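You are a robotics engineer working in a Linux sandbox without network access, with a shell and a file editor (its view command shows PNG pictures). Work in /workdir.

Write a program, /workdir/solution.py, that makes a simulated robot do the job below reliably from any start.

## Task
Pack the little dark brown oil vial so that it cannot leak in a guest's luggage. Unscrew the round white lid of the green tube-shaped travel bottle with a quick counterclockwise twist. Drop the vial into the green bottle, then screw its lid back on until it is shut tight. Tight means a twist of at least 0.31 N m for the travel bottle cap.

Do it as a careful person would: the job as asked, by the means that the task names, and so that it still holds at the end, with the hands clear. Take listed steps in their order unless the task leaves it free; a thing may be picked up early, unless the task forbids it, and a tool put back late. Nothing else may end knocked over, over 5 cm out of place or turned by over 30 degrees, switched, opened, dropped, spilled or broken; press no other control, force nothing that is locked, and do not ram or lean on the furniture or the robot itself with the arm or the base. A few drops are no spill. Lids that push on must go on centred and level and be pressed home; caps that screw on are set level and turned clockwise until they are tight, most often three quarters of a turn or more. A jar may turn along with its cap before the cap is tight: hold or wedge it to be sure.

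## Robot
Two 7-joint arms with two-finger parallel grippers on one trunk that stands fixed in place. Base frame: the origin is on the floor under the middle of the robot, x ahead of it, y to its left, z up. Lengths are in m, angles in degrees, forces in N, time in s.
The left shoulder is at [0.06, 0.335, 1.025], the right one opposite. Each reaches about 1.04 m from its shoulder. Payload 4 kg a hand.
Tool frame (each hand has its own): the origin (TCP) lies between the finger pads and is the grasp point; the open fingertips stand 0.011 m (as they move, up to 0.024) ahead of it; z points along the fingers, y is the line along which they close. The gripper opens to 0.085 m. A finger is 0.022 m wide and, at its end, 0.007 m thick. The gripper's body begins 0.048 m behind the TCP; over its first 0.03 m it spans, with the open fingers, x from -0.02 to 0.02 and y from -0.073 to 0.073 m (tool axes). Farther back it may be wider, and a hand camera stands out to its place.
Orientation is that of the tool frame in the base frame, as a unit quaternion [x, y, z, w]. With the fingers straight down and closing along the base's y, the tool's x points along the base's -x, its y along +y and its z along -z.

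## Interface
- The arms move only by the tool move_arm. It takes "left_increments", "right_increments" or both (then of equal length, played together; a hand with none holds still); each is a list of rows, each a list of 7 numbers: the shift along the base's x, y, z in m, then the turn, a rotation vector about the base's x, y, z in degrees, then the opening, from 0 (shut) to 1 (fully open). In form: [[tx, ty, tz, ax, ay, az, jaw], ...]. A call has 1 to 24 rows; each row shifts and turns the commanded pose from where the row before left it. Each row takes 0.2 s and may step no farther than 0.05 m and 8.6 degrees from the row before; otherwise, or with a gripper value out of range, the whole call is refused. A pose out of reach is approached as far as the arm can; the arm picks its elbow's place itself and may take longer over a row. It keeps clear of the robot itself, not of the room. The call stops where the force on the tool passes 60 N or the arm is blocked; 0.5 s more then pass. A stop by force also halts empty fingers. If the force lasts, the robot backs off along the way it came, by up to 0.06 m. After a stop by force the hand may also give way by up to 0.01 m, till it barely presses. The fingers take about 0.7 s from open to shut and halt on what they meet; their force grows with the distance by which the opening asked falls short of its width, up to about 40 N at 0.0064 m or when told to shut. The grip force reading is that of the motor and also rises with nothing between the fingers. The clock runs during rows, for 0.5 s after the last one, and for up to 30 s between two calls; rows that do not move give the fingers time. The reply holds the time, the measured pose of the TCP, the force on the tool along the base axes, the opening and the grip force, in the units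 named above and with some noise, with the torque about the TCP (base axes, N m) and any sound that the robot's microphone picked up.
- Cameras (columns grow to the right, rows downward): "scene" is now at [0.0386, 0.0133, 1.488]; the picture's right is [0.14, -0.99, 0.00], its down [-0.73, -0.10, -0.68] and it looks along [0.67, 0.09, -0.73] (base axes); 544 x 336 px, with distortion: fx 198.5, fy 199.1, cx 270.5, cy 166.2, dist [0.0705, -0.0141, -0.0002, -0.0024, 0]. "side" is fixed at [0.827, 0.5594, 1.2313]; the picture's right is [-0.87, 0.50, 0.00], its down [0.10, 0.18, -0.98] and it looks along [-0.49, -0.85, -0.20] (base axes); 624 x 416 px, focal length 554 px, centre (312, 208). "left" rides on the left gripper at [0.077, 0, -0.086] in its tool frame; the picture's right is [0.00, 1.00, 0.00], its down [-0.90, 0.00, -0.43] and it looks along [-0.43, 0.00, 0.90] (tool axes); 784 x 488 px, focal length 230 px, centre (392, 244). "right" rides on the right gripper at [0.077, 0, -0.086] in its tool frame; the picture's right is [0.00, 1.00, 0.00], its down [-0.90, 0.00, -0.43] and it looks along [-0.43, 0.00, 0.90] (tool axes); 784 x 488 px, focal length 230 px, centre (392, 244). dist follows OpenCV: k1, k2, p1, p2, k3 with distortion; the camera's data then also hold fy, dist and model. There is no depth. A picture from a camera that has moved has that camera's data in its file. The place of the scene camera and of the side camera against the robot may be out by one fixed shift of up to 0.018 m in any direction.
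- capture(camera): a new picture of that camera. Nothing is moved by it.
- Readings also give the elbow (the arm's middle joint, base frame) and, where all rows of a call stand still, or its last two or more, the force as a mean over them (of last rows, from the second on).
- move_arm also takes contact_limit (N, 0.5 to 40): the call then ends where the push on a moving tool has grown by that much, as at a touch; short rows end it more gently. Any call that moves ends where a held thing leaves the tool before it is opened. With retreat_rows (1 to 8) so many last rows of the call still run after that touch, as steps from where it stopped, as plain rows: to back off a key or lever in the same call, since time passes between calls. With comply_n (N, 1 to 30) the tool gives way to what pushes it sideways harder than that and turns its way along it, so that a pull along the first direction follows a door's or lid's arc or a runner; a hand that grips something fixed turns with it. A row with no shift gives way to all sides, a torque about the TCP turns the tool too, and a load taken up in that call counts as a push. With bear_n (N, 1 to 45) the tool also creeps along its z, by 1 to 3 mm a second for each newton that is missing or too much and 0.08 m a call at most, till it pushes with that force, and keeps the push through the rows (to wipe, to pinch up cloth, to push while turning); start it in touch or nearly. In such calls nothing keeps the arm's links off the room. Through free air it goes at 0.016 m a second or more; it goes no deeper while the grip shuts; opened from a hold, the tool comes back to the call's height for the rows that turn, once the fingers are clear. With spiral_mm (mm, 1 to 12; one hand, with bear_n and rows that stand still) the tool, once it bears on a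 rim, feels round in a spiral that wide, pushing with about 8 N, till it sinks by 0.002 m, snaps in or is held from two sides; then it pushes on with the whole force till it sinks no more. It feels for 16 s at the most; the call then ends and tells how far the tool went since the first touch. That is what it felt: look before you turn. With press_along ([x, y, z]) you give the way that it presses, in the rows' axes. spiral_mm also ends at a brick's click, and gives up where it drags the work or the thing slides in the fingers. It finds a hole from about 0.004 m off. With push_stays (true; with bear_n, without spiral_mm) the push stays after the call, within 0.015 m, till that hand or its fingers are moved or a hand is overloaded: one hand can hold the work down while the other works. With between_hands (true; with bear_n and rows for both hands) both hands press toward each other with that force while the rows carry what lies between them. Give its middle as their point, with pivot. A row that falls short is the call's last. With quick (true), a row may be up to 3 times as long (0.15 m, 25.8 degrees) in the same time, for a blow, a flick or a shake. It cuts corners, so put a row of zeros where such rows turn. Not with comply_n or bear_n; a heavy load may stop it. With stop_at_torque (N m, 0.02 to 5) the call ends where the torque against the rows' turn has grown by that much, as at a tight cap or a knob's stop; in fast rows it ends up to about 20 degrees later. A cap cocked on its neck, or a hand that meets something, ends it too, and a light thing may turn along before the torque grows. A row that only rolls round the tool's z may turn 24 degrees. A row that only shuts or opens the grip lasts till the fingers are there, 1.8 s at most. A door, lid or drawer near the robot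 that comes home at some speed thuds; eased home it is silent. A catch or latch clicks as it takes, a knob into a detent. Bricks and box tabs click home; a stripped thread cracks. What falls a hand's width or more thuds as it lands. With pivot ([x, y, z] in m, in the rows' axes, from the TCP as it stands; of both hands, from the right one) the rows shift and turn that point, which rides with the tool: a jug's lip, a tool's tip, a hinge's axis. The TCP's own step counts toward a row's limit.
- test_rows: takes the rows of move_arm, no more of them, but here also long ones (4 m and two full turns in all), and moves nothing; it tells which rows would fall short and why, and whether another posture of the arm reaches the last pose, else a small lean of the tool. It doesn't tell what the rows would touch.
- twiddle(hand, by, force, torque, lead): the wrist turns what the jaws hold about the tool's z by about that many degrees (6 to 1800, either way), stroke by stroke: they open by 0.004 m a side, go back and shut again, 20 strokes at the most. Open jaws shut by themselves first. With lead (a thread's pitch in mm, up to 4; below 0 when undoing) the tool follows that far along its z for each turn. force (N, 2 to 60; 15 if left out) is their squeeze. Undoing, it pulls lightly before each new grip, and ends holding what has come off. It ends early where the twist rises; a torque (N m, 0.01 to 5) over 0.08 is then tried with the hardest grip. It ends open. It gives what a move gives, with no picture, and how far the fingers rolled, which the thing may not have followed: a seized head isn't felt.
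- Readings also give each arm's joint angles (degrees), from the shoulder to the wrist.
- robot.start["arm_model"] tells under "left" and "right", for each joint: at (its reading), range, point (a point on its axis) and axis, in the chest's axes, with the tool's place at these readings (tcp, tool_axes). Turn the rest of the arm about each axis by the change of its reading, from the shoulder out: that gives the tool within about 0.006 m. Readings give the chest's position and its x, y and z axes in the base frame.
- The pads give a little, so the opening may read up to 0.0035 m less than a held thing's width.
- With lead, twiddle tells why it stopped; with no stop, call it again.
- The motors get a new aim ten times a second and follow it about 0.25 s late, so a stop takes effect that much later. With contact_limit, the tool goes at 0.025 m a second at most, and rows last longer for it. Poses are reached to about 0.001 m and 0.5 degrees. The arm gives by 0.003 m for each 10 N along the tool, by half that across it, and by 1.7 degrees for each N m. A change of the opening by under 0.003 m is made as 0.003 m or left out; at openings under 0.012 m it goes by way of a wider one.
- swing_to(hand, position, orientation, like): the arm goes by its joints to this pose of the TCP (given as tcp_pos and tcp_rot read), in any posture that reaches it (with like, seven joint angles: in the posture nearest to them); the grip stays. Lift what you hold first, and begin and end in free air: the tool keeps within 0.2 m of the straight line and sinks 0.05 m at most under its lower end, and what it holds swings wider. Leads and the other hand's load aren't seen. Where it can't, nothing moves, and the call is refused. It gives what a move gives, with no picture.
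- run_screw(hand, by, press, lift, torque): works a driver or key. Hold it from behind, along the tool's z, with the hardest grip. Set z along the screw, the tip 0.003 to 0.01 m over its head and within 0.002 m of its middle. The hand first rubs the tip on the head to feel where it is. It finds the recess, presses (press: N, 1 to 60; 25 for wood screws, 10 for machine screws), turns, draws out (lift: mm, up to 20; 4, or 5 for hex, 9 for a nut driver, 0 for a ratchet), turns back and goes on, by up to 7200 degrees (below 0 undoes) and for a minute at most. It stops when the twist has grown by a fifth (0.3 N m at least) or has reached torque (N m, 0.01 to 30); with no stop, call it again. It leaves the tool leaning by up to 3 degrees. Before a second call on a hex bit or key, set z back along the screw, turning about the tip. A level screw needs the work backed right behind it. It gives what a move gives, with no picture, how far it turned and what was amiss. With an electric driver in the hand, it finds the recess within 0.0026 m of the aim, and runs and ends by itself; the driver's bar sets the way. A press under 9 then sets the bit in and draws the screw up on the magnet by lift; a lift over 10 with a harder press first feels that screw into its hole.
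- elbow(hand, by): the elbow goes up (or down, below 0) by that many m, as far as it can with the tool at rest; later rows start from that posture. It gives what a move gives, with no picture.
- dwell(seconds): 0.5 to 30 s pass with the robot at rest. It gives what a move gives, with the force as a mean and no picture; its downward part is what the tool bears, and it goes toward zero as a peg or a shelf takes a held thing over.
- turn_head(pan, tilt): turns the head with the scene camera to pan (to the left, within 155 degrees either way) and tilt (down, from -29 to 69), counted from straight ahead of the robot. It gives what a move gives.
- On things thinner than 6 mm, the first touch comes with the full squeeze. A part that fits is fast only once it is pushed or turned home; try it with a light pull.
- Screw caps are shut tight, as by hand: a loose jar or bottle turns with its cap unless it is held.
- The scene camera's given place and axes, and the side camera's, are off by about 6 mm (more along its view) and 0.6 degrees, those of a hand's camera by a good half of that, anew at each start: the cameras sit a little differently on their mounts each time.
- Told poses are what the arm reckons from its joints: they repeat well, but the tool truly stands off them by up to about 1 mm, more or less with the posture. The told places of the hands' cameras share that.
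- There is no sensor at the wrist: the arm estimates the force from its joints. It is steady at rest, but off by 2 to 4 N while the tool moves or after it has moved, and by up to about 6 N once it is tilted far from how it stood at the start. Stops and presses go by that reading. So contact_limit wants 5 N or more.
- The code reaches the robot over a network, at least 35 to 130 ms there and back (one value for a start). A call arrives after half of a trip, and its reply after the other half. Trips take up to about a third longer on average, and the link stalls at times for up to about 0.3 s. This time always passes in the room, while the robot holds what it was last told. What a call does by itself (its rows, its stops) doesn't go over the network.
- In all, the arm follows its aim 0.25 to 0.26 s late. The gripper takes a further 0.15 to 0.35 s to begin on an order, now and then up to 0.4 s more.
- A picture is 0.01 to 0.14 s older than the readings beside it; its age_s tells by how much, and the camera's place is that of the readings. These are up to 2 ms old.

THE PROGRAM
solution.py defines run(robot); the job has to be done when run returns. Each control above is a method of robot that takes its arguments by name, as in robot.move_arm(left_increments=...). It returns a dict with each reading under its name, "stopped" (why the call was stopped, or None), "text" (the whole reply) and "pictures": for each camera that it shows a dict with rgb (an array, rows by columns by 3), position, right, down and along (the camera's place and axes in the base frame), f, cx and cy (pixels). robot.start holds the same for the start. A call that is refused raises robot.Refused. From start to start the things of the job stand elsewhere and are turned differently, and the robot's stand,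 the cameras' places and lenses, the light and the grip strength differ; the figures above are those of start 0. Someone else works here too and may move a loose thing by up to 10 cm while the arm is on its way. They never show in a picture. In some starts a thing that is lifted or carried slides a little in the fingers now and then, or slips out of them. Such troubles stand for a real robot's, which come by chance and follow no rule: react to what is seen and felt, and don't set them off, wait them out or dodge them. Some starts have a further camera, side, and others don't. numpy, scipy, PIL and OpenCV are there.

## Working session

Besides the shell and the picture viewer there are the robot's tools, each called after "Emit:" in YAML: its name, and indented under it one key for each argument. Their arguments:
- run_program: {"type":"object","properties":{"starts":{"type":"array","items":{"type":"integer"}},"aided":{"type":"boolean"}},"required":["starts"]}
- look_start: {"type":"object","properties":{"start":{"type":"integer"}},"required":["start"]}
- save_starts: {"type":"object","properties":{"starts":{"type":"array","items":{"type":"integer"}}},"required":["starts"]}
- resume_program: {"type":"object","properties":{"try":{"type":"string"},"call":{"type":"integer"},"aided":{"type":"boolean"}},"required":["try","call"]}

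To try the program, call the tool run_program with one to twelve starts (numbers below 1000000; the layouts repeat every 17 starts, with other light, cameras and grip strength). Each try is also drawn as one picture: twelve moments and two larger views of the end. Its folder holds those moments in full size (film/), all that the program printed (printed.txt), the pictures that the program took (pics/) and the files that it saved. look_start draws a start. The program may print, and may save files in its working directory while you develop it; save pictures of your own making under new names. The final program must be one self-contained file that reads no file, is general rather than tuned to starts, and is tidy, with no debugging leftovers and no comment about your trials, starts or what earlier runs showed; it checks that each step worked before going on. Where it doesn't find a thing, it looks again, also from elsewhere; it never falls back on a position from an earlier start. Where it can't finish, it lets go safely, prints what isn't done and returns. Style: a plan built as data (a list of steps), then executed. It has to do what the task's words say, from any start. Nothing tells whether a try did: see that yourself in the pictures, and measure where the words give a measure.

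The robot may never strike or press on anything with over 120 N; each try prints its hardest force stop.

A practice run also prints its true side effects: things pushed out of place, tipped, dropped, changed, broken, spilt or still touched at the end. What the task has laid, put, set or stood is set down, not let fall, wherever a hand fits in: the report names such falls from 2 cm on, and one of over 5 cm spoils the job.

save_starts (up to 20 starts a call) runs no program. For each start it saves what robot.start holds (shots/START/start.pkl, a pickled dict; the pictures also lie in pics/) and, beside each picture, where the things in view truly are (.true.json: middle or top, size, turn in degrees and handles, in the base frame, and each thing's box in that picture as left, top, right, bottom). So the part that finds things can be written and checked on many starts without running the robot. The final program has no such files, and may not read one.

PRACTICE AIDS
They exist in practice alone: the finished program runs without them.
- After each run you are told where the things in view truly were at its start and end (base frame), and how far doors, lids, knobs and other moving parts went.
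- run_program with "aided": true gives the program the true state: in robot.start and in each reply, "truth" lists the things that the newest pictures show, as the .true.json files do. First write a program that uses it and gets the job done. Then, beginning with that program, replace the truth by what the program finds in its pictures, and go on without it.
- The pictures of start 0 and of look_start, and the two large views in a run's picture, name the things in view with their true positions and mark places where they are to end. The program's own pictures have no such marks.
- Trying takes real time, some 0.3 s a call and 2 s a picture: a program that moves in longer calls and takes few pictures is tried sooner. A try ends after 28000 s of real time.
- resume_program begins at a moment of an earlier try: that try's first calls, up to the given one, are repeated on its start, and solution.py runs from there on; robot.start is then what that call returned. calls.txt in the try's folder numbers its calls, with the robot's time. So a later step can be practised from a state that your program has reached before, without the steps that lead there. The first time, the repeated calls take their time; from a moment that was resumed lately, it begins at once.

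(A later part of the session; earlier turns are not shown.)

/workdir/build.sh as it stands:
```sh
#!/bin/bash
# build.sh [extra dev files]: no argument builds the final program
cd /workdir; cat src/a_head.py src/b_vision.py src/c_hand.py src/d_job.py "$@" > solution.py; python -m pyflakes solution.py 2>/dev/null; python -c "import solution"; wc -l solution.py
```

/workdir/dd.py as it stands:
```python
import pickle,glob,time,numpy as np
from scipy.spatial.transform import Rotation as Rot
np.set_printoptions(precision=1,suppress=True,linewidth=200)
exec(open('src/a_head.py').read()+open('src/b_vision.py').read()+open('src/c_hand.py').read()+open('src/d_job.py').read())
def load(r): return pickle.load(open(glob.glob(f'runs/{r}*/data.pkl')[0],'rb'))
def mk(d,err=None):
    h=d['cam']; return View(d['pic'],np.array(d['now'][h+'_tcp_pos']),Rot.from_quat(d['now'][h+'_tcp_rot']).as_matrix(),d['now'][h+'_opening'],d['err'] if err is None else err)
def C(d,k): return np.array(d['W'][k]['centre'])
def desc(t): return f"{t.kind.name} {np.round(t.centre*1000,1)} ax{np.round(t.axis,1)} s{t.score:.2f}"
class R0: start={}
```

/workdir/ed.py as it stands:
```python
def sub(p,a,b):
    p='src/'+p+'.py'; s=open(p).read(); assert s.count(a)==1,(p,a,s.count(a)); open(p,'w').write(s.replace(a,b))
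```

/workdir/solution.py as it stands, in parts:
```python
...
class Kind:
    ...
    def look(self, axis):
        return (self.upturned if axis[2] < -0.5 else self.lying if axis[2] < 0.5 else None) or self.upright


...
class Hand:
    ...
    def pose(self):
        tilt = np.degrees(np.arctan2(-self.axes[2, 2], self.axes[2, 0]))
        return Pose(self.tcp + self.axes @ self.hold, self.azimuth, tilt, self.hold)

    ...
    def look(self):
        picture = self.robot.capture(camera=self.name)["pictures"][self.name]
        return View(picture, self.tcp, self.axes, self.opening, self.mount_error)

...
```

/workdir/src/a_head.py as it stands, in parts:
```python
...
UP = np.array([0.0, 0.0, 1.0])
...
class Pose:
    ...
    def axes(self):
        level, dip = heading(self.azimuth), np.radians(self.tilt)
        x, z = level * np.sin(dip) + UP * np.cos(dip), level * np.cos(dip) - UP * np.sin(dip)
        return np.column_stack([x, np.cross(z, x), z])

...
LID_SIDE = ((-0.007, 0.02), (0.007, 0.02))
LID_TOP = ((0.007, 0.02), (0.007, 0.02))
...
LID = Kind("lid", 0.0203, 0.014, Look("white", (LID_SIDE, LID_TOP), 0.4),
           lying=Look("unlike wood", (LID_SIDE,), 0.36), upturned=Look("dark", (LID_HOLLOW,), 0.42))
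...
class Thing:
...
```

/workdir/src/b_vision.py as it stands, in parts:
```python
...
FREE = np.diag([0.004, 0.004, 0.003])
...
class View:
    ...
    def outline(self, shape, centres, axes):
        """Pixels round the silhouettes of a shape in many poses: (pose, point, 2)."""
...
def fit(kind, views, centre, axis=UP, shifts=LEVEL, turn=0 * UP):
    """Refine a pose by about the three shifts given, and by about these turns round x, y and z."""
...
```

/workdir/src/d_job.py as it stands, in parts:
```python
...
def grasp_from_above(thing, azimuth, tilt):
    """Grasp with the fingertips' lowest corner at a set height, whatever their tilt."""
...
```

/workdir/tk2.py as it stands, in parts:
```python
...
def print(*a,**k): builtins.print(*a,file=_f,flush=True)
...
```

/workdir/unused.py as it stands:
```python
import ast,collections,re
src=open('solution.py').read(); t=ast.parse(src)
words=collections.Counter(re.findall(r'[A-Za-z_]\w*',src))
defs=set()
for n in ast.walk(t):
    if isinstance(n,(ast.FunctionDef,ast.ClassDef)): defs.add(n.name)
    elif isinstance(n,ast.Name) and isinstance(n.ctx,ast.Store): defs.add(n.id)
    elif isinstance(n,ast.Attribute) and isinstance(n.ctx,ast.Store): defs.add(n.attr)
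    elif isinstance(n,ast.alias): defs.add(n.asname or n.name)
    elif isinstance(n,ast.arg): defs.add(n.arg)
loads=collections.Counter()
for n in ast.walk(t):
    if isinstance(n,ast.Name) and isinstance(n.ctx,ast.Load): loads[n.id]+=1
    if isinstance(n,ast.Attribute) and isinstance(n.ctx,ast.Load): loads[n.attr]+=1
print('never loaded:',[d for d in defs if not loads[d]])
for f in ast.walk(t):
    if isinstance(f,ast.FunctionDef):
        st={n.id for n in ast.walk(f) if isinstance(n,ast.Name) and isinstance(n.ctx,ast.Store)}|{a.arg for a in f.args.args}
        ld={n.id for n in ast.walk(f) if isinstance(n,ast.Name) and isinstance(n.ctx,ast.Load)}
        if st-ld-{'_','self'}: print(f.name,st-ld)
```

```bash
cd /workdir && for r in runs/046_*; do echo $r $(grep -E "FAULT|slide_of|lid_rise|tighten|spiral" $r/log.txt | sed -e 's/{.bear.*spiral_mm.: \([0-9]\).*/SPIRAL\1/' -e 's/{.*//' -e 's/\[pic [0-9]*\]//' | tr -s ' ' | tr '\n' ' '); done; grep -B2 -A8 slide_of runs/046_start26/log.txt | cut -c1-200
```

```text
runs/046_start10 #### FAULT [6.0, 0.0, 0.0] 53 t110 r n3 j0.00 #### FAULT [-5.0, 0.0, 3.0] build.sh crops.py dc.py dd.py ds.py dv.py dz.py e1.py e2.py ed.py final_v2.py final_v3.py kin.py lg.sh log.txt mm.py mont.py pics runs shots sl.py sm.py solution.py src src_bak1 src_bak2 src_bak3 src_bak4 src_bak5 start0 summ.py sv.py t1.py t10.py t11.py t12.py t13.py t14.py t15.py t16.py t2.py t20.py t21.py t22.py t23.py t24.py t25.py t26.py t27.py t3.py t30.py t31.py t32.py t33.py t4.py t40.py t41.py t42.py t5.py t6.py t7.py t8.py t9.py tail.py tk.py tk2.py top.py truecal.pkl unused.py v vt.py slide_of_lid [-6.9, 0.0, 5.1] 71 t137 r n3 j0.00 build.sh crops.py dc.py dd.py ds.py dv.py dz.py e1.py e2.py ed.py final_v2.py final_v3.py kin.py lg.sh log.txt mm.py mont.py pics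 runs shots sl.py sm.py solution.py src src_bak1 src_bak2 src_bak3 src_bak4 src_bak5 start0 summ.py sv.py t1.py t10.py t11.py t12.py t13.py t14.py t15.py t16.py t2.py t20.py t21.py t22.py t23.py t24.py t25.py t26.py t27.py t3.py t30.py t31.py t32.py t33.py t4.py t40.py t41.py t42.py t5.py t6.py t7.py t8.py t9.py tail.py tk.py tk2.py top.py truecal.pkl unused.py v vt.py lid_rise 3.3
runs/046_start13 #### FAULT [6.0, 0.0, 0.0] 55 t109 r n3 j0.00 #### FAULT [7.0, 0.0, 0.0] build.sh crops.py dc.py dd.py ds.py dv.py dz.py e1.py e2.py ed.py final_v2.py final_v3.py kin.py lg.sh log.txt mm.py mont.py pics runs shots sl.py sm.py solution.py src src_bak1 src_bak2 src_bak3 src_bak4 src_bak5 start0 summ.py sv.py t1.py t10.py t11.py t12.py t13.py t14.py t15.py t16.py t2.py t20.py t21.py t22.py t23.py t24.py t25.py t26.py t27.py t3.py t30.py t31.py t32.py t33.py t4.py t40.py t41.py t42.py t5.py t6.py t7.py t8.py t9.py tail.py tk.py tk2.py top.py truecal.pkl unused.py v vt.py slide_of_lid [6.4, 0.0, 0.0] 71 t134 r n3 j0.00 build.sh crops.py dc.py dd.py ds.py dv.py dz.py e1.py e2.py ed.py final_v2.py final_v3.py kin.py lg.sh log.txt mm.py mont.py pics runs shots sl.py sm.py solution.py src src_bak1 src_bak2 src_bak3 src_bak4 src_bak5 start0 summ.py sv.py t1.py t10.py t11.py t12.py t13.py t14.py t15.py t16.py t2.py t20.py t21.py t22.py t23.py t24.py t25.py t26.py t27.py t3.py t30.py t31.py t32.py t33.py t4.py t40.py t41.py t42.py t5.py t6.py t7.py t8.py t9.py tail.py tk.py tk2.py top.py truecal.pkl unused.py v vt.py lid_rise 2.9
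runs/046_start2 #### FAULT [-6.0, 0.0, 0.0] 54 t111 r n3 j0.00 #### FAULT [2.8, 0.0, 0.0] build.sh crops.py dc.py dd.py ds.py dv.py dz.py e1.py e2.py ed.py final_v2.py final_v3.py kin.py lg.sh log.txt mm.py mont.py pics runs shots sl.py sm.py solution.py src src_bak1 src_bak2 src_bak3 src_bak4 src_bak5 start0 summ.py sv.py t1.py t10.py t11.py t12.py t13.py t14.py t15.py t16.py t2.py t20.py t21.py t22.py t23.py t24.py t25.py t26.py t27.py t3.py t30.py t31.py t32.py t33.py t4.py t40.py t41.py t42.py t5.py t6.py t7.py t8.py t9.py tail.py tk.py tk2.py top.py truecal.pkl unused.py v vt.py slide_of_lid [0.0, -0.0, 3.9] 70 t136 r n3 j0.00 build.sh crops.py dc.py dd.py ds.py dv.py dz.py e1.py e2.py ed.py final_v2.py final_v3.py kin.py lg.sh log.txt mm.py mont.py pics runs shots sl.py sm.py solution.py src src_bak1 src_bak2 src_bak3 src_bak4 src_bak5 start0 summ.py sv.py t1.py t10.py t11.py t12.py t13.py t14.py t15.py t16.py t2.py t20.py t21.py t22.py t23.py t24.py t25.py t26.py t27.py t3.py t30.py t31.py t32.py t33.py t4.py t40.py t41.py t42.py t5.py t6.py t7.py t8.py t9.py tail.py tk.py tk2.py top.py truecal.pkl unused.py v vt.py lid_rise 2.9
runs/046_start26 #### FAULT [0.0, 0.0, -6.0] #### FAULT [2.8, 0.0, 0.0] build.sh crops.py dc.py dd.py ds.py dv.py dz.py e1.py e2.py ed.py final_v2.py final_v3.py kin.py lg.sh log.txt mm.py mont.py pics runs shots sl.py sm.py solution.py src src_bak1 src_bak2 src_bak3 src_bak4 src_bak5 start0 summ.py sv.py t1.py t10.py t11.py t12.py t13.py t14.py t15.py t16.py t2.py t20.py t21.py t22.py t23.py t24.py t25.py t26.py t27.py t3.py t30.py t31.py t32.py t33.py t4.py t40.py t41.py t42.py t5.py t6.py t7.py t8.py t9.py tail.py tk.py tk2.py top.py truecal.pkl unused.py v vt.py slide_of_lid [0.0, -0.0, 0.0] 69 t129 r n3 j0.00 build.sh crops.py dc.py dd.py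 ds.py dv.py dz.py e1.py e2.py ed.py final_v2.py final_v3.py kin.py lg.sh log.txt mm.py mont.py pics runs shots sl.py sm.py solution.py src src_bak1 src_bak2 src_bak3 src_bak4 src_bak5 start0 summ.py sv.py t1.py t10.py t11.py t12.py t13.py t14.py t15.py t16.py t2.py t20.py t21.py t22.py t23.py t24.py t25.py t26.py t27.py t3.py t30.py t31.py t32.py t33.py t4.py t40.py t41.py t42.py t5.py t6.py t7.py t8.py t9.py tail.py tk.py tk2.py top.py truecal.pkl unused.py v vt.py lid_rise 3.3
runs/046_start4 #### FAULT [0.0, 0.0, -6.0] #### FAULT [2.8, 0.0, 0.0] build.sh crops.py dc.py dd.py ds.py dv.py dz.py e1.py e2.py ed.py final_v2.py final_v3.py kin.py lg.sh log.txt mm.py mont.py pics runs shots sl.py sm.py solution.py src src_bak1 src_bak2 src_bak3 src_bak4 src_bak5 start0 summ.py sv.py t1.py t10.py t11.py t12.py t13.py t14.py t15.py t16.py t2.py t20.py t21.py t22.py t23.py t24.py t25.py t26.py t27.py t3.py t30.py t31.py t32.py t33.py t4.py t40.py t41.py t42.py t5.py t6.py t7.py t8.py t9.py tail.py tk.py tk2.py top.py truecal.pkl unused.py v vt.py slide_of_lid [0.0, 0.0, 0.0] 69 t133 r n3 j0.00 build.sh crops.py dc.py dd.py ds.py dv.py dz.py e1.py e2.py ed.py final_v2.py final_v3.py kin.py lg.sh log.txt mm.py mont.py pics runs shots sl.py sm.py solution.py src src_bak1 src_bak2 src_bak3 src_bak4 src_bak5 start0 summ.py sv.py t1.py t10.py t11.py t12.py t13.py t14.py t15.py t16.py t2.py t20.py t21.py t22.py t23.py t24.py t25.py t26.py t27.py t3.py t30.py t31.py t32.py t33.py t4.py t40.py t41.py t42.py t5.py t6.py t7.py t8.py t9.py tail.py tk.py tk2.py top.py truecal.pkl unused.py v vt.py lid_rise 3.1
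runs/046_start6 #### FAULT [6.0, 0.0, 0.0] #### FAULT [6.0, 0.0, 0.0] 71 t143 r n3 j0.00 #### FAULT [-5.0, 0.0, 3.0] build.sh crops.py dc.py dd.py ds.py dv.py dz.py e1.py e2.py ed.py final_v2.py final_v3.py kin.py lg.sh log.txt mm.py mont.py pics runs shots sl.py sm.py solution.py src src_bak1 src_bak2 src_bak3 src_bak4 src_bak5 start0 summ.py sv.py t1.py t10.py t11.py t12.py t13.py t14.py t15.py t16.py t2.py t20.py t21.py t22.py t23.py t24.py t25.py t26.py t27.py t3.py t30.py t31.py t32.py t33.py t4.py t40.py t41.py t42.py t5.py t6.py t7.py t8.py t9.py tail.py tk.py tk2.py top.py truecal.pkl unused.py v vt.py slide_of_lid [-5.8, -0.0, 4.4] 87 t168 r n3 j0.00 build.sh crops.py dc.py dd.py ds.py dv.py dz.py e1.py e2.py ed.py final_v2.py final_v3.py kin.py lg.sh log.txt mm.py mont.py pics runs shots sl.py sm.py solution.py src src_bak1 src_bak2 src_bak3 src_bak4 src_bak5 start0 summ.py sv.py t1.py t10.py t11.py t12.py t13.py t14.py t15.py t16.py t2.py t20.py t21.py t22.py t23.py t24.py t25.py t26.py t27.py t3.py t30.py t31.py t32.py t33.py t4.py t40.py t41.py t42.py t5.py t6.py t7.py t8.py t9.py tail.py tk.py tk2.py top.py truecal.pkl unused.py v vt.py lid_rise 3.3
runs/046_start7 #### FAULT [6.0, 0.0, 0.0] 54 t111 r n3 j0.00 #### FAULT [-5.0, 0.0, 3.0] build.sh crops.py dc.py dd.py ds.py dv.py dz.py e1.py e2.py ed.py final_v2.py final_v3.py kin.py lg.sh log.txt mm.py mont.py pics runs shots sl.py sm.py solution.py src src_bak1 src_bak2 src_bak3 src_bak4 src_bak5 start0 summ.py sv.py t1.py t10.py t11.py t12.py t13.py t14.py t15.py t16.py t2.py t20.py t21.py t22.py t23.py t24.py t25.py t26.py t27.py t3.py t30.py t31.py t32.py t33.py t4.py t40.py t41.py t42.py t5.py t6.py t7.py t8.py t9.py tail.py tk.py tk2.py top.py truecal.pkl unused.py v vt.py slide_of_lid [-7.2, -0.0, 6.0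] 70 t137 r n3 j0.00 build.sh crops.py dc.py dd.py ds.py dv.py dz.py e1.py e2.py ed.py final_v2.py final_v3.py kin.py lg.sh log.txt mm.py mont.py pics runs shots sl.py sm.py solution.py src src_bak1 src_bak2 src_bak3 src_bak4 src_bak5 start0 summ.py sv.py t1.py t10.py t11.py t12.py t13.py t14.py t15.py t16.py t2.py t20.py t21.py t22.py t23.py t24.py t25.py t26.py t27.py t3.py t30.py t31.py t32.py t33.py t4.py t40.py t41.py t42.py t5.py t6.py t7.py t8.py t9.py tail.py tk.py tk2.py top.py truecal.pkl unused.py v vt.py lid_rise 2.6
runs/046_start8 #### FAULT [-6.0, 0.0, 0.0] 55 t120 r n3 j0.00 #### FAULT [2.8, 0.0, 0.0] build.sh crops.py dc.py dd.py ds.py dv.py dz.py e1.py e2.py ed.py final_v2.py final_v3.py kin.py lg.sh log.txt mm.py mont.py pics runs shots sl.py sm.py solution.py src src_bak1 src_bak2 src_bak3 src_bak4 src_bak5 start0 summ.py sv.py t1.py t10.py t11.py t12.py t13.py t14.py t15.py t16.py t2.py t20.py t21.py t22.py t23.py t24.py t25.py t26.py t27.py t3.py t30.py t31.py t32.py t33.py t4.py t40.py t41.py t42.py t5.py t6.py t7.py t8.py t9.py tail.py tk.py tk2.py top.py truecal.pkl unused.py v vt.py slide_of_lid [0.0, -0.0, 0.0] 70 t149 r n3 j0.00 build.sh crops.py dc.py dd.py ds.py dv.py dz.py e1.py e2.py ed.py final_v2.py final_v3.py kin.py lg.sh log.txt mm.py mont.py pics runs shots sl.py sm.py solution.py src src_bak1 src_bak2 src_bak3 src_bak4 src_bak5 start0 summ.py sv.py t1.py t10.py t11.py t12.py t13.py t14.py t15.py t16.py t2.py t20.py t21.py t22.py t23.py t24.py t25.py t26.py t27.py t3.py t30.py t31.py t32.py t33.py t4.py t40.py t41.py t42.py t5.py t6.py t7.py t8.py t9.py tail.py tk.py tk2.py top.py truecal.pkl unused.py v vt.py lid_rise 3.0
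  65 t119 r n8 j0.00  [583.1, -70.5, 996.7] F [0.0, -0.7, -1.4] Tz 0.1 w 40.1 j7 130.4 
  66 t120 r n7 j0.00  [550.8, 27.4, 995.6] F [0.6, -0.6, -0.8] Tz 0.11 w 40.1 j7 131.4 
 * slide_of_lid [pic 17] [0.0, -0.0, 0.0]
  68 t122 r n7 j0.00 {'contact_limit': 7} [550.6, 27.1, 981.5] F [-0.9, 0.0, 1.8] Tz 0.11 w 40.1 j7 130.6 stopped in row 7 (right hand): the force on the tool changed by as much as was asked; the comm
  69 t129 r n3 j0.00 {'press_along': [0, 0, -1], 'bear_n': 8, 'spiral_mm': 4} [552.8, 28.5, 973.3] F [-0.4, -1.6, 0.5] Tz 0.11 w 40.1 j7 131.3 stopped in row 3 (right hand): it sank and bears again, o
  70 t130 r n1 j0.62  [552.8, 28.5, 973.2] F [-0.3, -1.8, -0.1] Tz 0.09 w 52.8 j7 131.3 
  71 t131 r n4 j0.62  [552.8, 29.0, 1001.4] F [-1.0, -0.6, -0.5] Tz 0.04 w 52.8 j7 132.7 
 * sight_lid [pic 19] lid [549.1, 28.6, 956.7] ax s0.72 err[-0.9, 0.6, 0.7] tilt0
 * lid_rise [pic 19] 3.3
== screw the lid tight
  74 t133 r n1 j0.74  [549.8, 27.3, 1003.1] F [-0.7, -0.4, 0.0] Tz 0.12 w 62.9 j7 132.0 
```

```bash
cd /workdir && cat > t43.py <<'EOF'
from dd import *
import re
nominal=grasp_from_above(Thing(LID,np.zeros(3),UP),0,90).hold
S=[]
for f in sorted(glob.glob('runs/04[6-9]_*/log.txt')):
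    r=f.split('/')[1]; D=pickle.load(open(f'runs/{r}/data.pkl','rb'))
    for m in re.finditer(r'slide_of_lid \[pic (\d+)\]',open(f).read()):
        d=D[int(m.group(1))]; S.append((r,mk(d),C(d,'lid')))
D=load('043_start26'); err=[d for d in D if d['cam']=='right'][-1]['err']
o,s=pickle.load(open('runs/045_start26/held.pkl','rb')); S.append(('045',mk(dict(cam='right',pic=o['right'],now=s,err=err)),np.array([.549,.029,.987])))
ims=[]
for r,v,c in S:
    e=v.tcp+v.axes@nominal
    w=copy(v); w.hidden=0*v.hidden
    o=[fit(LID,[x],e,UP,1.5*FREE) for x in (v,w)]
    print(r,'true',(c-e)@v.axes*1000,*[f"{(t.centre-e)@v.axes*1000} {t.score:.2f}" for t in o])
    im=cv2.resize(v.rgb[220:360,320:464].astype(np.uint8),None,fx=3,fy=3,interpolation=cv2.INTER_CUBIC)
    for t,col in zip(o,((255,0,0),(0,0,255))):
        for sh in (LID_SIDE,LID_TOP):
            for p in v.outline(sh,t.centre[None],UP[None])[0]: cv2.circle(im,(int((p[0]-320)*3+1),int((p[1]-220)*3+1)),2,col,-1)
    ims.append(im)
from PIL import Image
Image.fromarray(np.vstack([np.hstack(ims[i:i+3]) for i in (0,3,6)])).save('v/held.png')
EOF
python t43.py
```

```text
046_start10 true [-5.5  0.1  2.4] [-6.9  0.   5.1] 0.66 [-5.8 -0.   3.3] 0.66
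046_start13 true [ 7.5 -0.6 -0. ] [6.4 0.  2.3] 0.72 [7.4 0.  0.6] 0.72
046_start2 true [ 2.4 -0.4  1.2] [ 0.6 -0.   3.9] 0.68 [2.6 0.2 0.8] 0.68
046_start26 true [ 2.8 -0.  -0.3] [ 1.8 -0.   1. ] 0.59 [ 2.5  0.2 -0.1] 0.70
046_start4 true [ 2.4  0.6 -0.3] [2.2 0.4 1.6] 0.60 [2.4 0.2 1.3] 0.64
046_start6 true [-5.2  0.3  3.6] [-5.8 -0.1  4.4] 0.70 [-5.4 -0.1  4. ] 0.70
046_start7 true [-6.4 -0.1  3.3] [-7.2 -0.1  6. ] 0.57 [-5.8 -0.1  4.3] 0.57
046_start8 true [ 2.6 -0.4  0. ] [ 1.7 -0.6  1.5] 0.66 [ 2.5 -0.1  0.4] 0.69
045 true [ 1.4 -0.3 -7. ] [-1.2  0.5 -5.3] 0.50 [ 0.1 -0.4 -7. ] 0.69
```

View /workdir/v/held.png

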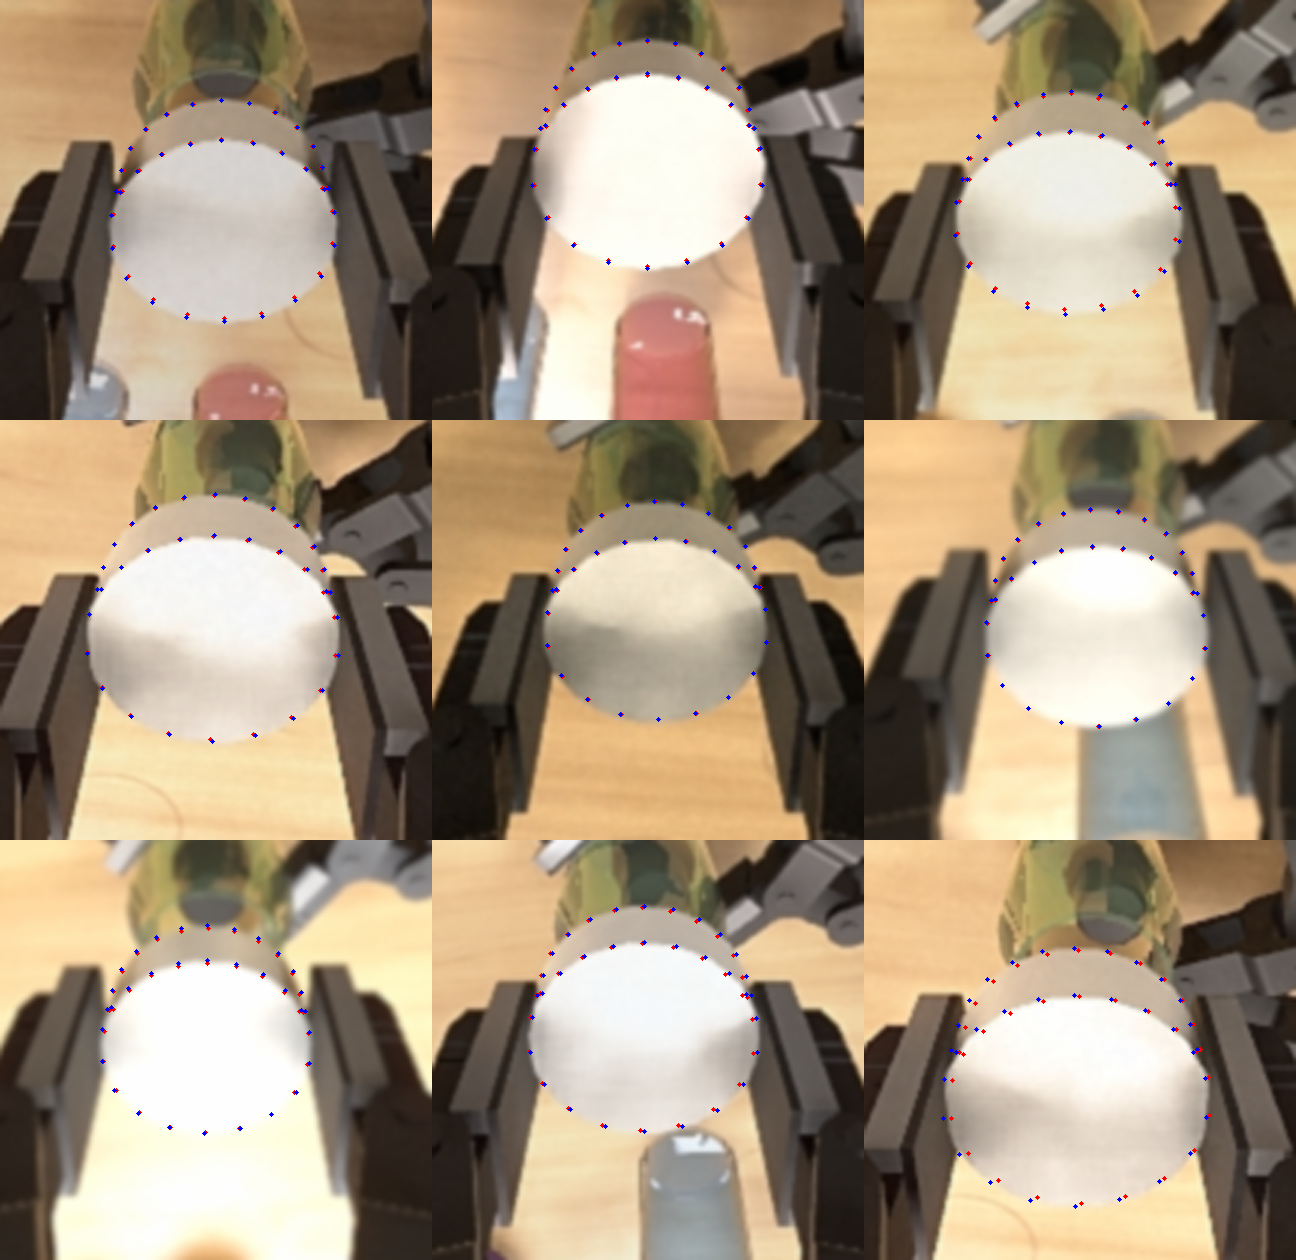

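```bash
cd /workdir && python - <<'EOF'
from ed import sub
sub('d_job','''        expected = self.right.pose.point
        lid = fit(LID, [self.right.look()], expected, UP, 1.5 * FREE)
        slide = (lid.centre - expected) @ self.right.axes
        return slide * (lid.seen & (np.abs(slide) > 0.003))
''','''        view, expected = self.right.look(), self.right.pose.point
        view.hidden[:] = 0  # its edges against the fingers count too
        lid = fit(LID, [view], expected, UP, 1.5 * FREE)
        slide = (lid.centre - expected) @ self.right.axes
        return slide * (lid.seen & (np.abs(slide) > 0.002))
''')
EOF
./build.sh; awk 'length>120' solution.py; python unused.py; grep -n "truth\|pickle\|open(" solution.py; cp solution.py final_v4.py
```

```text
1259 solution.py
never loaded: ['_', 'run', '__init__']
```

Emit:
run_program:
  starts: [123,124,125,126,127,128,129,130,131,132,133,134]

```text
start 123: the program ran to its end; ended at 202 s after 106 calls; force stops 0; side effects: none; picture: runs/047_start123/film.png
truly, at the start (base frame, m): travel bottle middle [0.586, 0.228, 0.908], turned -171.0 degrees; lavender oil vial middle [0.634, -0.039, 0.891], turned -51.0 degrees; travel bottle cap middle [0.586, 0.228, 0.953], turned -171.0 degrees
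truly, at the end (base frame, m): travel bottle middle [0.586, 0.228, 0.908], turned -172.0 degrees; lavender oil vial middle [0.585, 0.23, 0.895], turned -122.0 degrees; travel bottle cap middle [0.586, 0.228, 0.953], turned -136.0 degrees; alarm test key middle [0.645, 0.436, 0.896], slid to -0.0 (shut 0.0, open 0.003); smoke alarm middle [0.66, 0.45, 0.877], turned -100.0 degrees; plain soap round middle [0.83, -0.22, 0.869], turned 90.0 degrees
truly, parts that move: alarm test key slides from 0 (shut) to 3 (open) mm: -0 at the start, -0 to -0 on the way, -0 at the end; spare cells drawer slides from 0 (shut) to 304 (open) mm: 0 at the start, 0 to 0 on the way, 0 at the end; tap parts drawer slides from 0 (shut) to 304 (open) mm: 0 at the start, 0 to 0 on the way, 0 at the end; spare soaps drawer slides from 0 (shut) to 304 (open) mm: 0 at the start, 0 to 0 on the way, 0 at the end
Done: the vial is in the bottle and the lid is tight.

start 124: the program ran to its end; ended at 209 s after 113 calls; force stops 0; side effects: none; picture: runs/047_start124/film.png
truly, at the start (base frame, m): travel bottle middle [0.78, 0.06, 0.908], turned 9.0 degrees; lavender oil vial middle [0.669, -0.167, 0.891], turned 44.0 degrees
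truly, at the end (base frame, m): travel bottle middle [0.781, 0.06, 0.908], turned 3.0 degrees; lavender oil vial middle [0.781, 0.059, 0.895], turned -21.0 degrees; alarm test key middle [0.645, 0.436, 0.896], slid to -0.0 (shut 0.0, open 0.003); smoke alarm middle [0.66, 0.45, 0.877], turned -100.0 degrees; plain soap round middle [0.83, -0.22, 0.869], turned 90.0 degrees
truly, parts that move: alarm test key slides from 0 (shut) to 3 (open) mm: -0 at the start, -0 to -0 on the way, -0 at the end; spare cells drawer slides from 0 (shut) to 304 (open) mm: 0 at the start, 0 to 0 on the way, 0 at the end; spare soaps drawer slides from 0 (shut) to 304 (open) mm: 0 at the start, 0 to 0 on the way, 0 at the end; door keys drawer slides from 0 (shut) to 304 (open) mm: 0 at the start, 0 to 0 on the way, 0 at the end; cell test key slides from 0 (shut) to 3 (open) mm: -0 at the start, -0 to -0 on the way, -0 at the end
Done: the vial is in the bottle and the lid is tight.

start 125: the program ran to its end; ended at 227 s after 119 calls; force stops 0; side effects: none; picture: runs/047_start125/film.png
truly, at the start (base frame, m): travel bottle middle [0.563, 0.022, 0.908], turned -136.0 degrees; lavender oil vial middle [0.576, -0.039, 0.891], turned 174.0 degrees; travel bottle cap middle [0.563, 0.022, 0.953], turned -136.0 degrees; travel bottle cap middle [0.722, 0.03, 0.953], turned 90.0 degrees; travel bottle cap middle [0.722, -0.04, 0.953], turned 90.0 degrees; alarm test key middle [0.645, 0.386, 0.896], slid to -0.0 (shut 0.0, open 0.003); travel bottle middle [0.722, 0.03, 0.908], turned 90.0 degrees; travel bottle middle [0.722, -0.04, 0.908], turned 90.0 degrees; smoke alarm middle [0.66, 0.4, 0.877], turned -100.0 degrees
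truly, at the end (base frame, m): travel bottle middle [0.563, 0.022, 0.908], turned -136.0 degrees; lavender oil vial middle [0.564, 0.021, 0.895], turned 164.0 degrees; alarm test key middle [0.645, 0.386, 0.896], slid to -0.0 (shut 0.0, open 0.003); smoke alarm middle [0.66, 0.4, 0.877], turned -100.0 degrees; travel bottle cap middle [0.563, 0.022, 0.953], turned -107.0 degrees; travel bottle cap middle [0.722, -0.04, 0.953], turned 90.0 degrees; plain soap round middle [0.83, -0.27, 0.869], turned 90.0 degrees; travel bottle middle [0.722, -0.04, 0.908], turned 90.0 degrees
truly, parts that move: alarm test key slides from 0 (shut) to 3 (open) mm: -0 at the start, -0 to -0 on the way, -0 at the end; shampoo refill pump slides from 0 (shut) to 16 (open) mm: -0 at the start, -0 to -0 on the way, -0 at the end; spare cells drawer slides from 0 (shut) to 304 (open) mm: 0 at the start, 0 to 0 on the way, 0 at the end; spare soaps drawer slides from 0 (shut) to 304 (open) mm: 0 at the start, 0 to 0 on the way, 0 at the end; door keys drawer slides from 0 (shut) to 304 (open) mm: 0 at the start, 0 to 0 on the way, 0 at the end
Done: the vial is in the bottle and the lid is tight.

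start 126: the program ran to its end; ended at 208 s after 103 calls; force stops 0; side effects: none; picture: runs/047_start126/film.png
truly, at the start (base frame, m): travel bottle middle [0.673, 0.142, 0.908], turned 12.0 degrees; lavender oil vial middle [0.714, -0.12, 0.891], turned 173.0 degrees; travel bottle cap middle [0.673, 0.142, 0.953], turned 12.0 degrees
truly, at the end (base frame, m): travel bottle middle [0.674, 0.143, 0.908], turned 11.0 degrees; lavender oil vial middle [0.676, 0.142, 0.895], turned 125.0 degrees; alarm test key middle [0.695, 0.436, 0.896], slid to -0.0 (shut 0.0, open 0.003); travel bottle cap middle [0.674, 0.143, 0.953], turned 40.0 degrees; smoke alarm middle [0.71, 0.45, 0.877], turned -100.0 degrees
truly, parts that move: alarm test key slides from 0 (shut) to 3 (open) mm: -0 at the start, -0 to -0 on the way, -0 at the end; spare cells drawer slides from 0 (shut) to 304 (open) mm: 0 at the start, 0 to 0 on the way, 0 at the end; tap parts drawer slides from 0 (shut) to 304 (open) mm: 0 at the start, 0 to 0 on the way, 0 at the end; spare soaps drawer slides from 0 (shut) to 304 (open) mm: 0 at the start, 0 to 0 on the way, 0 at the end; door keys drawer slides from 0 (shut) to 304 (open) mm: 0 at the start, 0 to 0 on the way, 0 at the end
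Done: the vial is in the bottle and the lid is tight.

start 127: the program ran to its end; ended at 189 s after 110 calls; force stops 0; side effects: none; picture: runs/047_start127/film.png
truly, at the start (base frame, m): travel bottle middle [0.677, -0.063, 0.908], turned -35.0 degrees; lavender oil vial middle [0.608, -0.249, 0.891], turned -23.0 degrees; travel bottle cap middle [0.677, -0.063, 0.953], turned -35.0 degrees
truly, at the end (base frame, m): travel bottle middle [0.676, -0.062, 0.908], turned -35.0 degrees; lavender oil vial middle [0.675, -0.061, 0.895], turned -12.0 degrees; alarm test key middle [0.645, 0.336, 0.896], slid to -0.0 (shut 0.0, open 0.003); smoke alarm middle [0.66, 0.35, 0.877], turned -100.0 degrees; travel bottle cap middle [0.676, -0.062, 0.953], turned -7.0 degrees; travel bottle cap middle [0.771, -0.09, 0.953], turned 90.0 degrees; plain soap round middle [0.83, -0.32, 0.869], turned 90.0 degrees; travel bottle middle [0.771, -0.09, 0.908], turned 90.0 degrees
truly, parts that move: alarm test key slides from 0 (shut) to 3 (open) mm: -0 at the start, -0 to -0 on the way, -0 at the end; spare cells drawer slides from 0 (shut) to 304 (open) mm: 0 at the start, 0 to 0 on the way, 0 at the end; shampoo refill pump slides from 0 (shut) to 16 (open) mm: -0 at the start, -0 to -0 on the way, -0 at the end; spare soaps drawer slides from 0 (shut) to 304 (open) mm: 0 at the start, 0 to 0 on the way, 0 at the end
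Done: the vial is in the bottle and the lid is tight.

start 128: the program ran to its end; ended at 194 s after 106 calls; force stops 0; side effects: none; picture: runs/047_start128/film.png
truly, at the start (base frame, m): travel bottle middle [0.531, 0.127, 0.908], turned 60.0 degrees; lavender oil vial middle [0.505, -0.13, 0.891], turned -51.0 degrees; travel bottle cap middle [0.531, 0.127, 0.953], turned 60.0 degrees; alarm test key middle [0.595, 0.386, 0.896], slid to -0.0 (shut 0.0, open 0.003)
truly, at the end (base frame, m): travel bottle middle [0.532, 0.126, 0.908], turned 60.0 degrees; lavender oil vial middle [0.533, 0.126, 0.895], turned -38.0 degrees; alarm test key middle [0.595, 0.386, 0.896], slid to -0.0 (shut 0.0, open 0.003); smoke alarm middle [0.61, 0.4, 0.877], turned -100.0 degrees; travel bottle cap middle [0.532, 0.126, 0.953], turned 89.0 degrees; plain soap round middle [0.78, -0.27, 0.869], turned 90.0 degrees; plain soap round middle [0.795, -0.21, 0.869], turned 90.0 degrees; card stand middle [0.819, -0.4, 0.871], turned 90.0 degrees; plain soap round middle [0.78, -0.15, 0.869], turned 90.0 degrees; light bulb middle [0.84, 0.33, 0.907], turned 90.0 degrees
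truly, parts that move: alarm test key slides from 0 (shut) to 3 (open) mm: -0 at the start, -0 to -0 on the way, -0 at the end; spare cells drawer slides from 0 (shut) to 304 (open) mm: 0 at the start, 0 to 0 on the way, 0 at the end; tap parts drawer slides from 0 (shut) to 304 (open) mm: 0 at the start, 0 to 0 on the way, 0 at the end; spare soaps drawer slides from 0 (shut) to 304 (open) mm: 0 at the start, 0 to 0 on the way, 0 at the end
Done: the vial is in the bottle and the lid is tight.

start 129: the program ran to its end; ended at 196 s after 110 calls; force stops 0; side effects: none; picture: runs/047_start129/film.png
truly, at the start (base frame, m): travel bottle middle [0.538, 0.119, 0.908], turned 35.0 degrees; lavender oil vial middle [0.538, -0.086, 0.891], turned 167.0 degrees; travel bottle cap middle [0.538, 0.119, 0.953], turned 35.0 degrees
truly, at the end (base frame, m): travel bottle middle [0.539, 0.117, 0.908], turned 34.0 degrees; lavender oil vial middle [0.539, 0.118, 0.895], turned 158.0 degrees; alarm test key middle [0.645, 0.386, 0.896], slid to -0.0 (shut 0.0, open 0.003); travel bottle cap middle [0.539, 0.117, 0.953], turned 63.0 degrees; smoke alarm middle [0.66, 0.4, 0.877], turned -100.0 degrees; travel bottle cap middle [0.76, -0.04, 0.953], turned 90.0 degrees; plain soap round middle [0.83, -0.27, 0.869], turned 90.0 degrees
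truly, parts that move: alarm test key slides from 0 (shut) to 3 (open) mm: -0 at the start, -0 to -0 on the way, -0 at the end; spare cells drawer slides from 0 (shut) to 304 (open) mm: 0 at the start, 0 to 0 on the way, 0 at the end; tap parts drawer slides from 0 (shut) to 304 (open) mm: 0 at the start, 0 to 0 on the way, 0 at the end; spare soaps drawer slides from 0 (shut) to 304 (open) mm: 0 at the start, 0 to 0 on the way, 0 at the end
Done: the vial is in the bottle and the lid is tight.

start 130: the program ran to its end; ended at 208 s after 105 calls; force stops 0; side effects: none; picture: runs/047_start130/film.png
truly, at the start (base frame, m): travel bottle middle [0.56, 0.052, 0.908], turned -157.0 degrees; lavender oil vial middle [0.585, -0.065, 0.891], turned -124.0 degrees; travel bottle cap middle [0.56, 0.052, 0.953], turned -157.0 degrees; alarm test key middle [0.645, 0.436, 0.896], slid to -0.0 (shut 0.0, open 0.003); travel bottle cap middle [0.752, 0.08, 0.953], turned 90.0 degrees
truly, at the end (base frame, m): travel bottle middle [0.561, 0.05, 0.908], turned -160.0 degrees; lavender oil vial middle [0.561, 0.05, 0.895], turned -121.0 degrees; alarm test key middle [0.645, 0.436, 0.896], slid to -0.0 (shut 0.0, open 0.003); smoke alarm middle [0.66, 0.45, 0.877], turned -100.0 degrees; travel bottle cap middle [0.561, 0.05, 0.953], turned -124.0 degrees; travel bottle cap middle [0.752, 0.08, 0.953], turned 90.0 degrees; plain soap round middle [0.83, -0.22, 0.869], turned 90.0 degrees
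truly, parts that move: alarm test key slides from 0 (shut) to 3 (open) mm: -0 at the start, -0 to -0 on the way, -0 at the end; spare cells drawer slides from 0 (shut) to 304 (open) mm: 0 at the start, 0 to 0 on the way, 0 at the end; spare soaps drawer slides from 0 (shut) to 304 (open) mm: 0 at the start, 0 to 0 on the way, 0 at the end; door keys drawer slides from 0 (shut) to 304 (open) mm: 0 at the start, 0 to 0 on the way, 0 at the end
Done: the vial is in the bottle and the lid is tight.

start 131: the program ran to its end; ended at 360 s after 178 calls; force stops 0; side effects: none; picture: runs/047_start131/film.png
truly, at the start (base frame, m): travel bottle middle [0.674, -0.008, 0.908], turned 134.0 degrees; lavender oil vial middle [0.535, -0.282, 0.891], turned -44.0 degrees; travel bottle cap middle [0.674, -0.008, 0.953], turned 134.0 degrees
truly, at the end (base frame, m): travel bottle middle [0.673, -0.006, 0.908], turned 132.0 degrees; lavender oil vial middle [0.675, -0.006, 0.895], turned -17.0 degrees; alarm test key middle [0.645, 0.337, 0.896], slid to -0.0 (shut 0.0, open 0.003); smoke alarm middle [0.66, 0.35, 0.877], turned -100.0 degrees; travel bottle cap middle [0.673, -0.006, 0.953], turned -111.0 degrees; travel bottle cap middle [0.801, -0.09, 0.953], turned 90.0 degrees; plain soap round middle [0.83, -0.32, 0.869], turned 90.0 degrees
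truly, parts that move: alarm test key slides from 0 (shut) to 3 (open) mm: -0 at the start, -0 to -0 on the way, -0 at the end; spare cells drawer slides from 0 (shut) to 304 (open) mm: 0 at the start, 0 to 0 on the way, 0 at the end; tap parts drawer slides from 0 (shut) to 304 (open) mm: 0 at the start, 0 to 0 on the way, 0 at the end; shampoo refill pump slides from 0 (shut) to 16 (open) mm: -0 at the start, -0 to -0 on the way, -0 at the end; spare soaps drawer slides from 0 (shut) to 304 (open) mm: 0 at the start, 0 to 0 on the way, 0 at the end; door keys drawer slides from 0 (shut) to 304 (open) mm: 0 at the start, 0 to 0 on the way, 0 at the end; cell test key slides from 0 (shut) to 3 (open) mm: -0 at the start, -0 to -0 on the way, -0 at the end
Could not lay the lid aside: the lid slipped out of the right hand.
Done: the vial is in the bottle and the lid is tight.

start 132: the program ran to its end; ended at 191 s after 106 calls; force stops 0; side effects: none; picture: runs/047_start132/film.png
truly, at the start (base frame, m): travel bottle middle [0.519, 0.002, 0.908], turned -26.0 degrees; lavender oil vial middle [0.508, -0.117, 0.891], turned -162.0 degrees; travel bottle cap middle [0.519, 0.002, 0.953], turned -26.0 degrees; travel bottle cap middle [0.703, 0.03, 0.953], turned 90.0 degrees; travel bottle cap middle [0.703, -0.04, 0.953], turned 90.0 degrees; travel bottle middle [0.703, 0.03, 0.908], turned 90.0 degrees; travel bottle middle [0.703, -0.04, 0.908], turned 90.0 degrees; alarm test key middle [0.595, 0.386, 0.896], slid to -0.0 (shut 0.0, open 0.003)
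truly, at the end (base frame, m): travel bottle middle [0.52, 0.0, 0.908], turned -20.0 degrees; lavender oil vial middle [0.519, 0.001, 0.895], turned -164.0 degrees; alarm test key middle [0.595, 0.386, 0.896], slid to -0.0 (shut 0.0, open 0.003); smoke alarm middle [0.61, 0.4, 0.877], turned -100.0 degrees; travel bottle cap middle [0.52, 0.0, 0.953], turned 10.0 degrees; plain soap round middle [0.78, -0.27, 0.869], turned 90.0 degrees; travel bottle cap middle [0.703, -0.04, 0.953], turned 90.0 degrees; plain soap round middle [0.795, -0.21, 0.869], turned 90.0 degrees; card stand middle [0.819, -0.4, 0.871], turned 90.0 degrees; travel bottle middle [0.703, -0.04, 0.908], turned 90.0 degrees; plain soap round middle [0.78, -0.15, 0.869], turned 90.0 degrees; light bulb middle [0.84, 0.33, 0.907], turned 90.0 degrees; travel bottle cap middle [0.703, 0.03, 0.953], turned 90.0 degrees
truly, parts that move: alarm test key slides from 0 (shut) to 3 (open) mm: -0 at the start, -0 to -0 on the way, -0 at the end; spare cells drawer slides from 0 (shut) to 304 (open) mm: 0 at the start, 0 to 0 on the way, 0 at the end; shampoo refill pump slides from 0 (shut) to 16 (open) mm: -0 at the start, -0 to -0 on the way, -0 at the end; spare soaps drawer slides from 0 (shut) to 304 (open) mm: 0 at the start, 0 to 0 on the way, 0 at the end
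Done: the vial is in the bottle and the lid is tight.

start 133: the program ran to its end; ended at 190 s after 103 calls; force stops 0; side effects: none; picture: runs/047_start133/film.png
truly, at the start (base frame, m): travel bottle middle [0.704, 0.01, 0.908], turned -100.0 degrees; lavender oil vial middle [0.71, -0.245, 0.891], turned -76.0 degrees; travel bottle cap middle [0.704, 0.01, 0.953], turned -100.0 degrees
truly, at the end (base frame, m): travel bottle middle [0.704, 0.01, 0.908], turned -101.0 degrees; lavender oil vial middle [0.705, 0.009, 0.895], turned -111.0 degrees; alarm test key middle [0.645, 0.337, 0.896], slid to -0.0 (shut 0.0, open 0.003); smoke alarm middle [0.66, 0.35, 0.877], turned -100.0 degrees; plain soap round middle [0.83, -0.32, 0.869], turned 90.0 degrees; travel bottle cap middle [0.704, 0.01, 0.953], turned -72.0 degrees
truly, parts that move: alarm test key slides from 0 (shut) to 3 (open) mm: -0 at the start, -0 to -0 on the way, -0 at the end; spare cells drawer slides from 0 (shut) to 304 (open) mm: 0 at the start, 0 to 0 on the way, 0 at the end; spare soaps drawer slides from 0 (shut) to 304 (open) mm: 0 at the start, 0 to 0 on the way, 0 at the end
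Done: the vial is in the bottle and the lid is tight.

start 134: the program ran to its end; ended at 207 s after 106 calls; force stops 0; side effects: none; picture: runs/047_start134/film.png
truly, at the start (base frame, m): travel bottle middle [0.628, -0.017, 0.908], turned 48.0 degrees; lavender oil vial middle [0.66, -0.213, 0.891], turned -64.0 degrees; travel bottle cap middle [0.628, -0.017, 0.953], turned 48.0 degrees
truly, at the end (base frame, m): travel bottle middle [0.628, -0.016, 0.908], turned 48.0 degrees; lavender oil vial middle [0.628, -0.017, 0.895], turned -46.0 degrees; alarm test key middle [0.595, 0.387, 0.896], slid to -0.0 (shut 0.0, open 0.003); smoke alarm middle [0.61, 0.4, 0.877], turned -100.0 degrees; travel bottle cap middle [0.628, -0.016, 0.953], turned 77.0 degrees; plain soap round middle [0.78, -0.27, 0.869], turned 90.0 degrees; plain soap round middle [0.795, -0.21, 0.869], turned 90.0 degrees; card stand middle [0.819, -0.4, 0.871], turned 90.0 degrees; plain soap round middle [0.78, -0.15, 0.869], turned 90.0 degrees; light bulb middle [0.84, 0.33, 0.907], turned 90.0 degrees
truly, parts that move: alarm test key slides from 0 (shut) to 3 (open) mm: -0 at the start, -0 to -0 on the way, -0 at the end; spare cells drawer slides from 0 (shut) to 304 (open) mm: 0 at the start, 0 to 0 on the way, 0 at the end; spare soaps drawer slides from 0 (shut) to 304 (open) mm: 0 at the start, 0 to 0 on the way, 0 at the end
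Done: the vial is in the bottle and the lid is tight.
```

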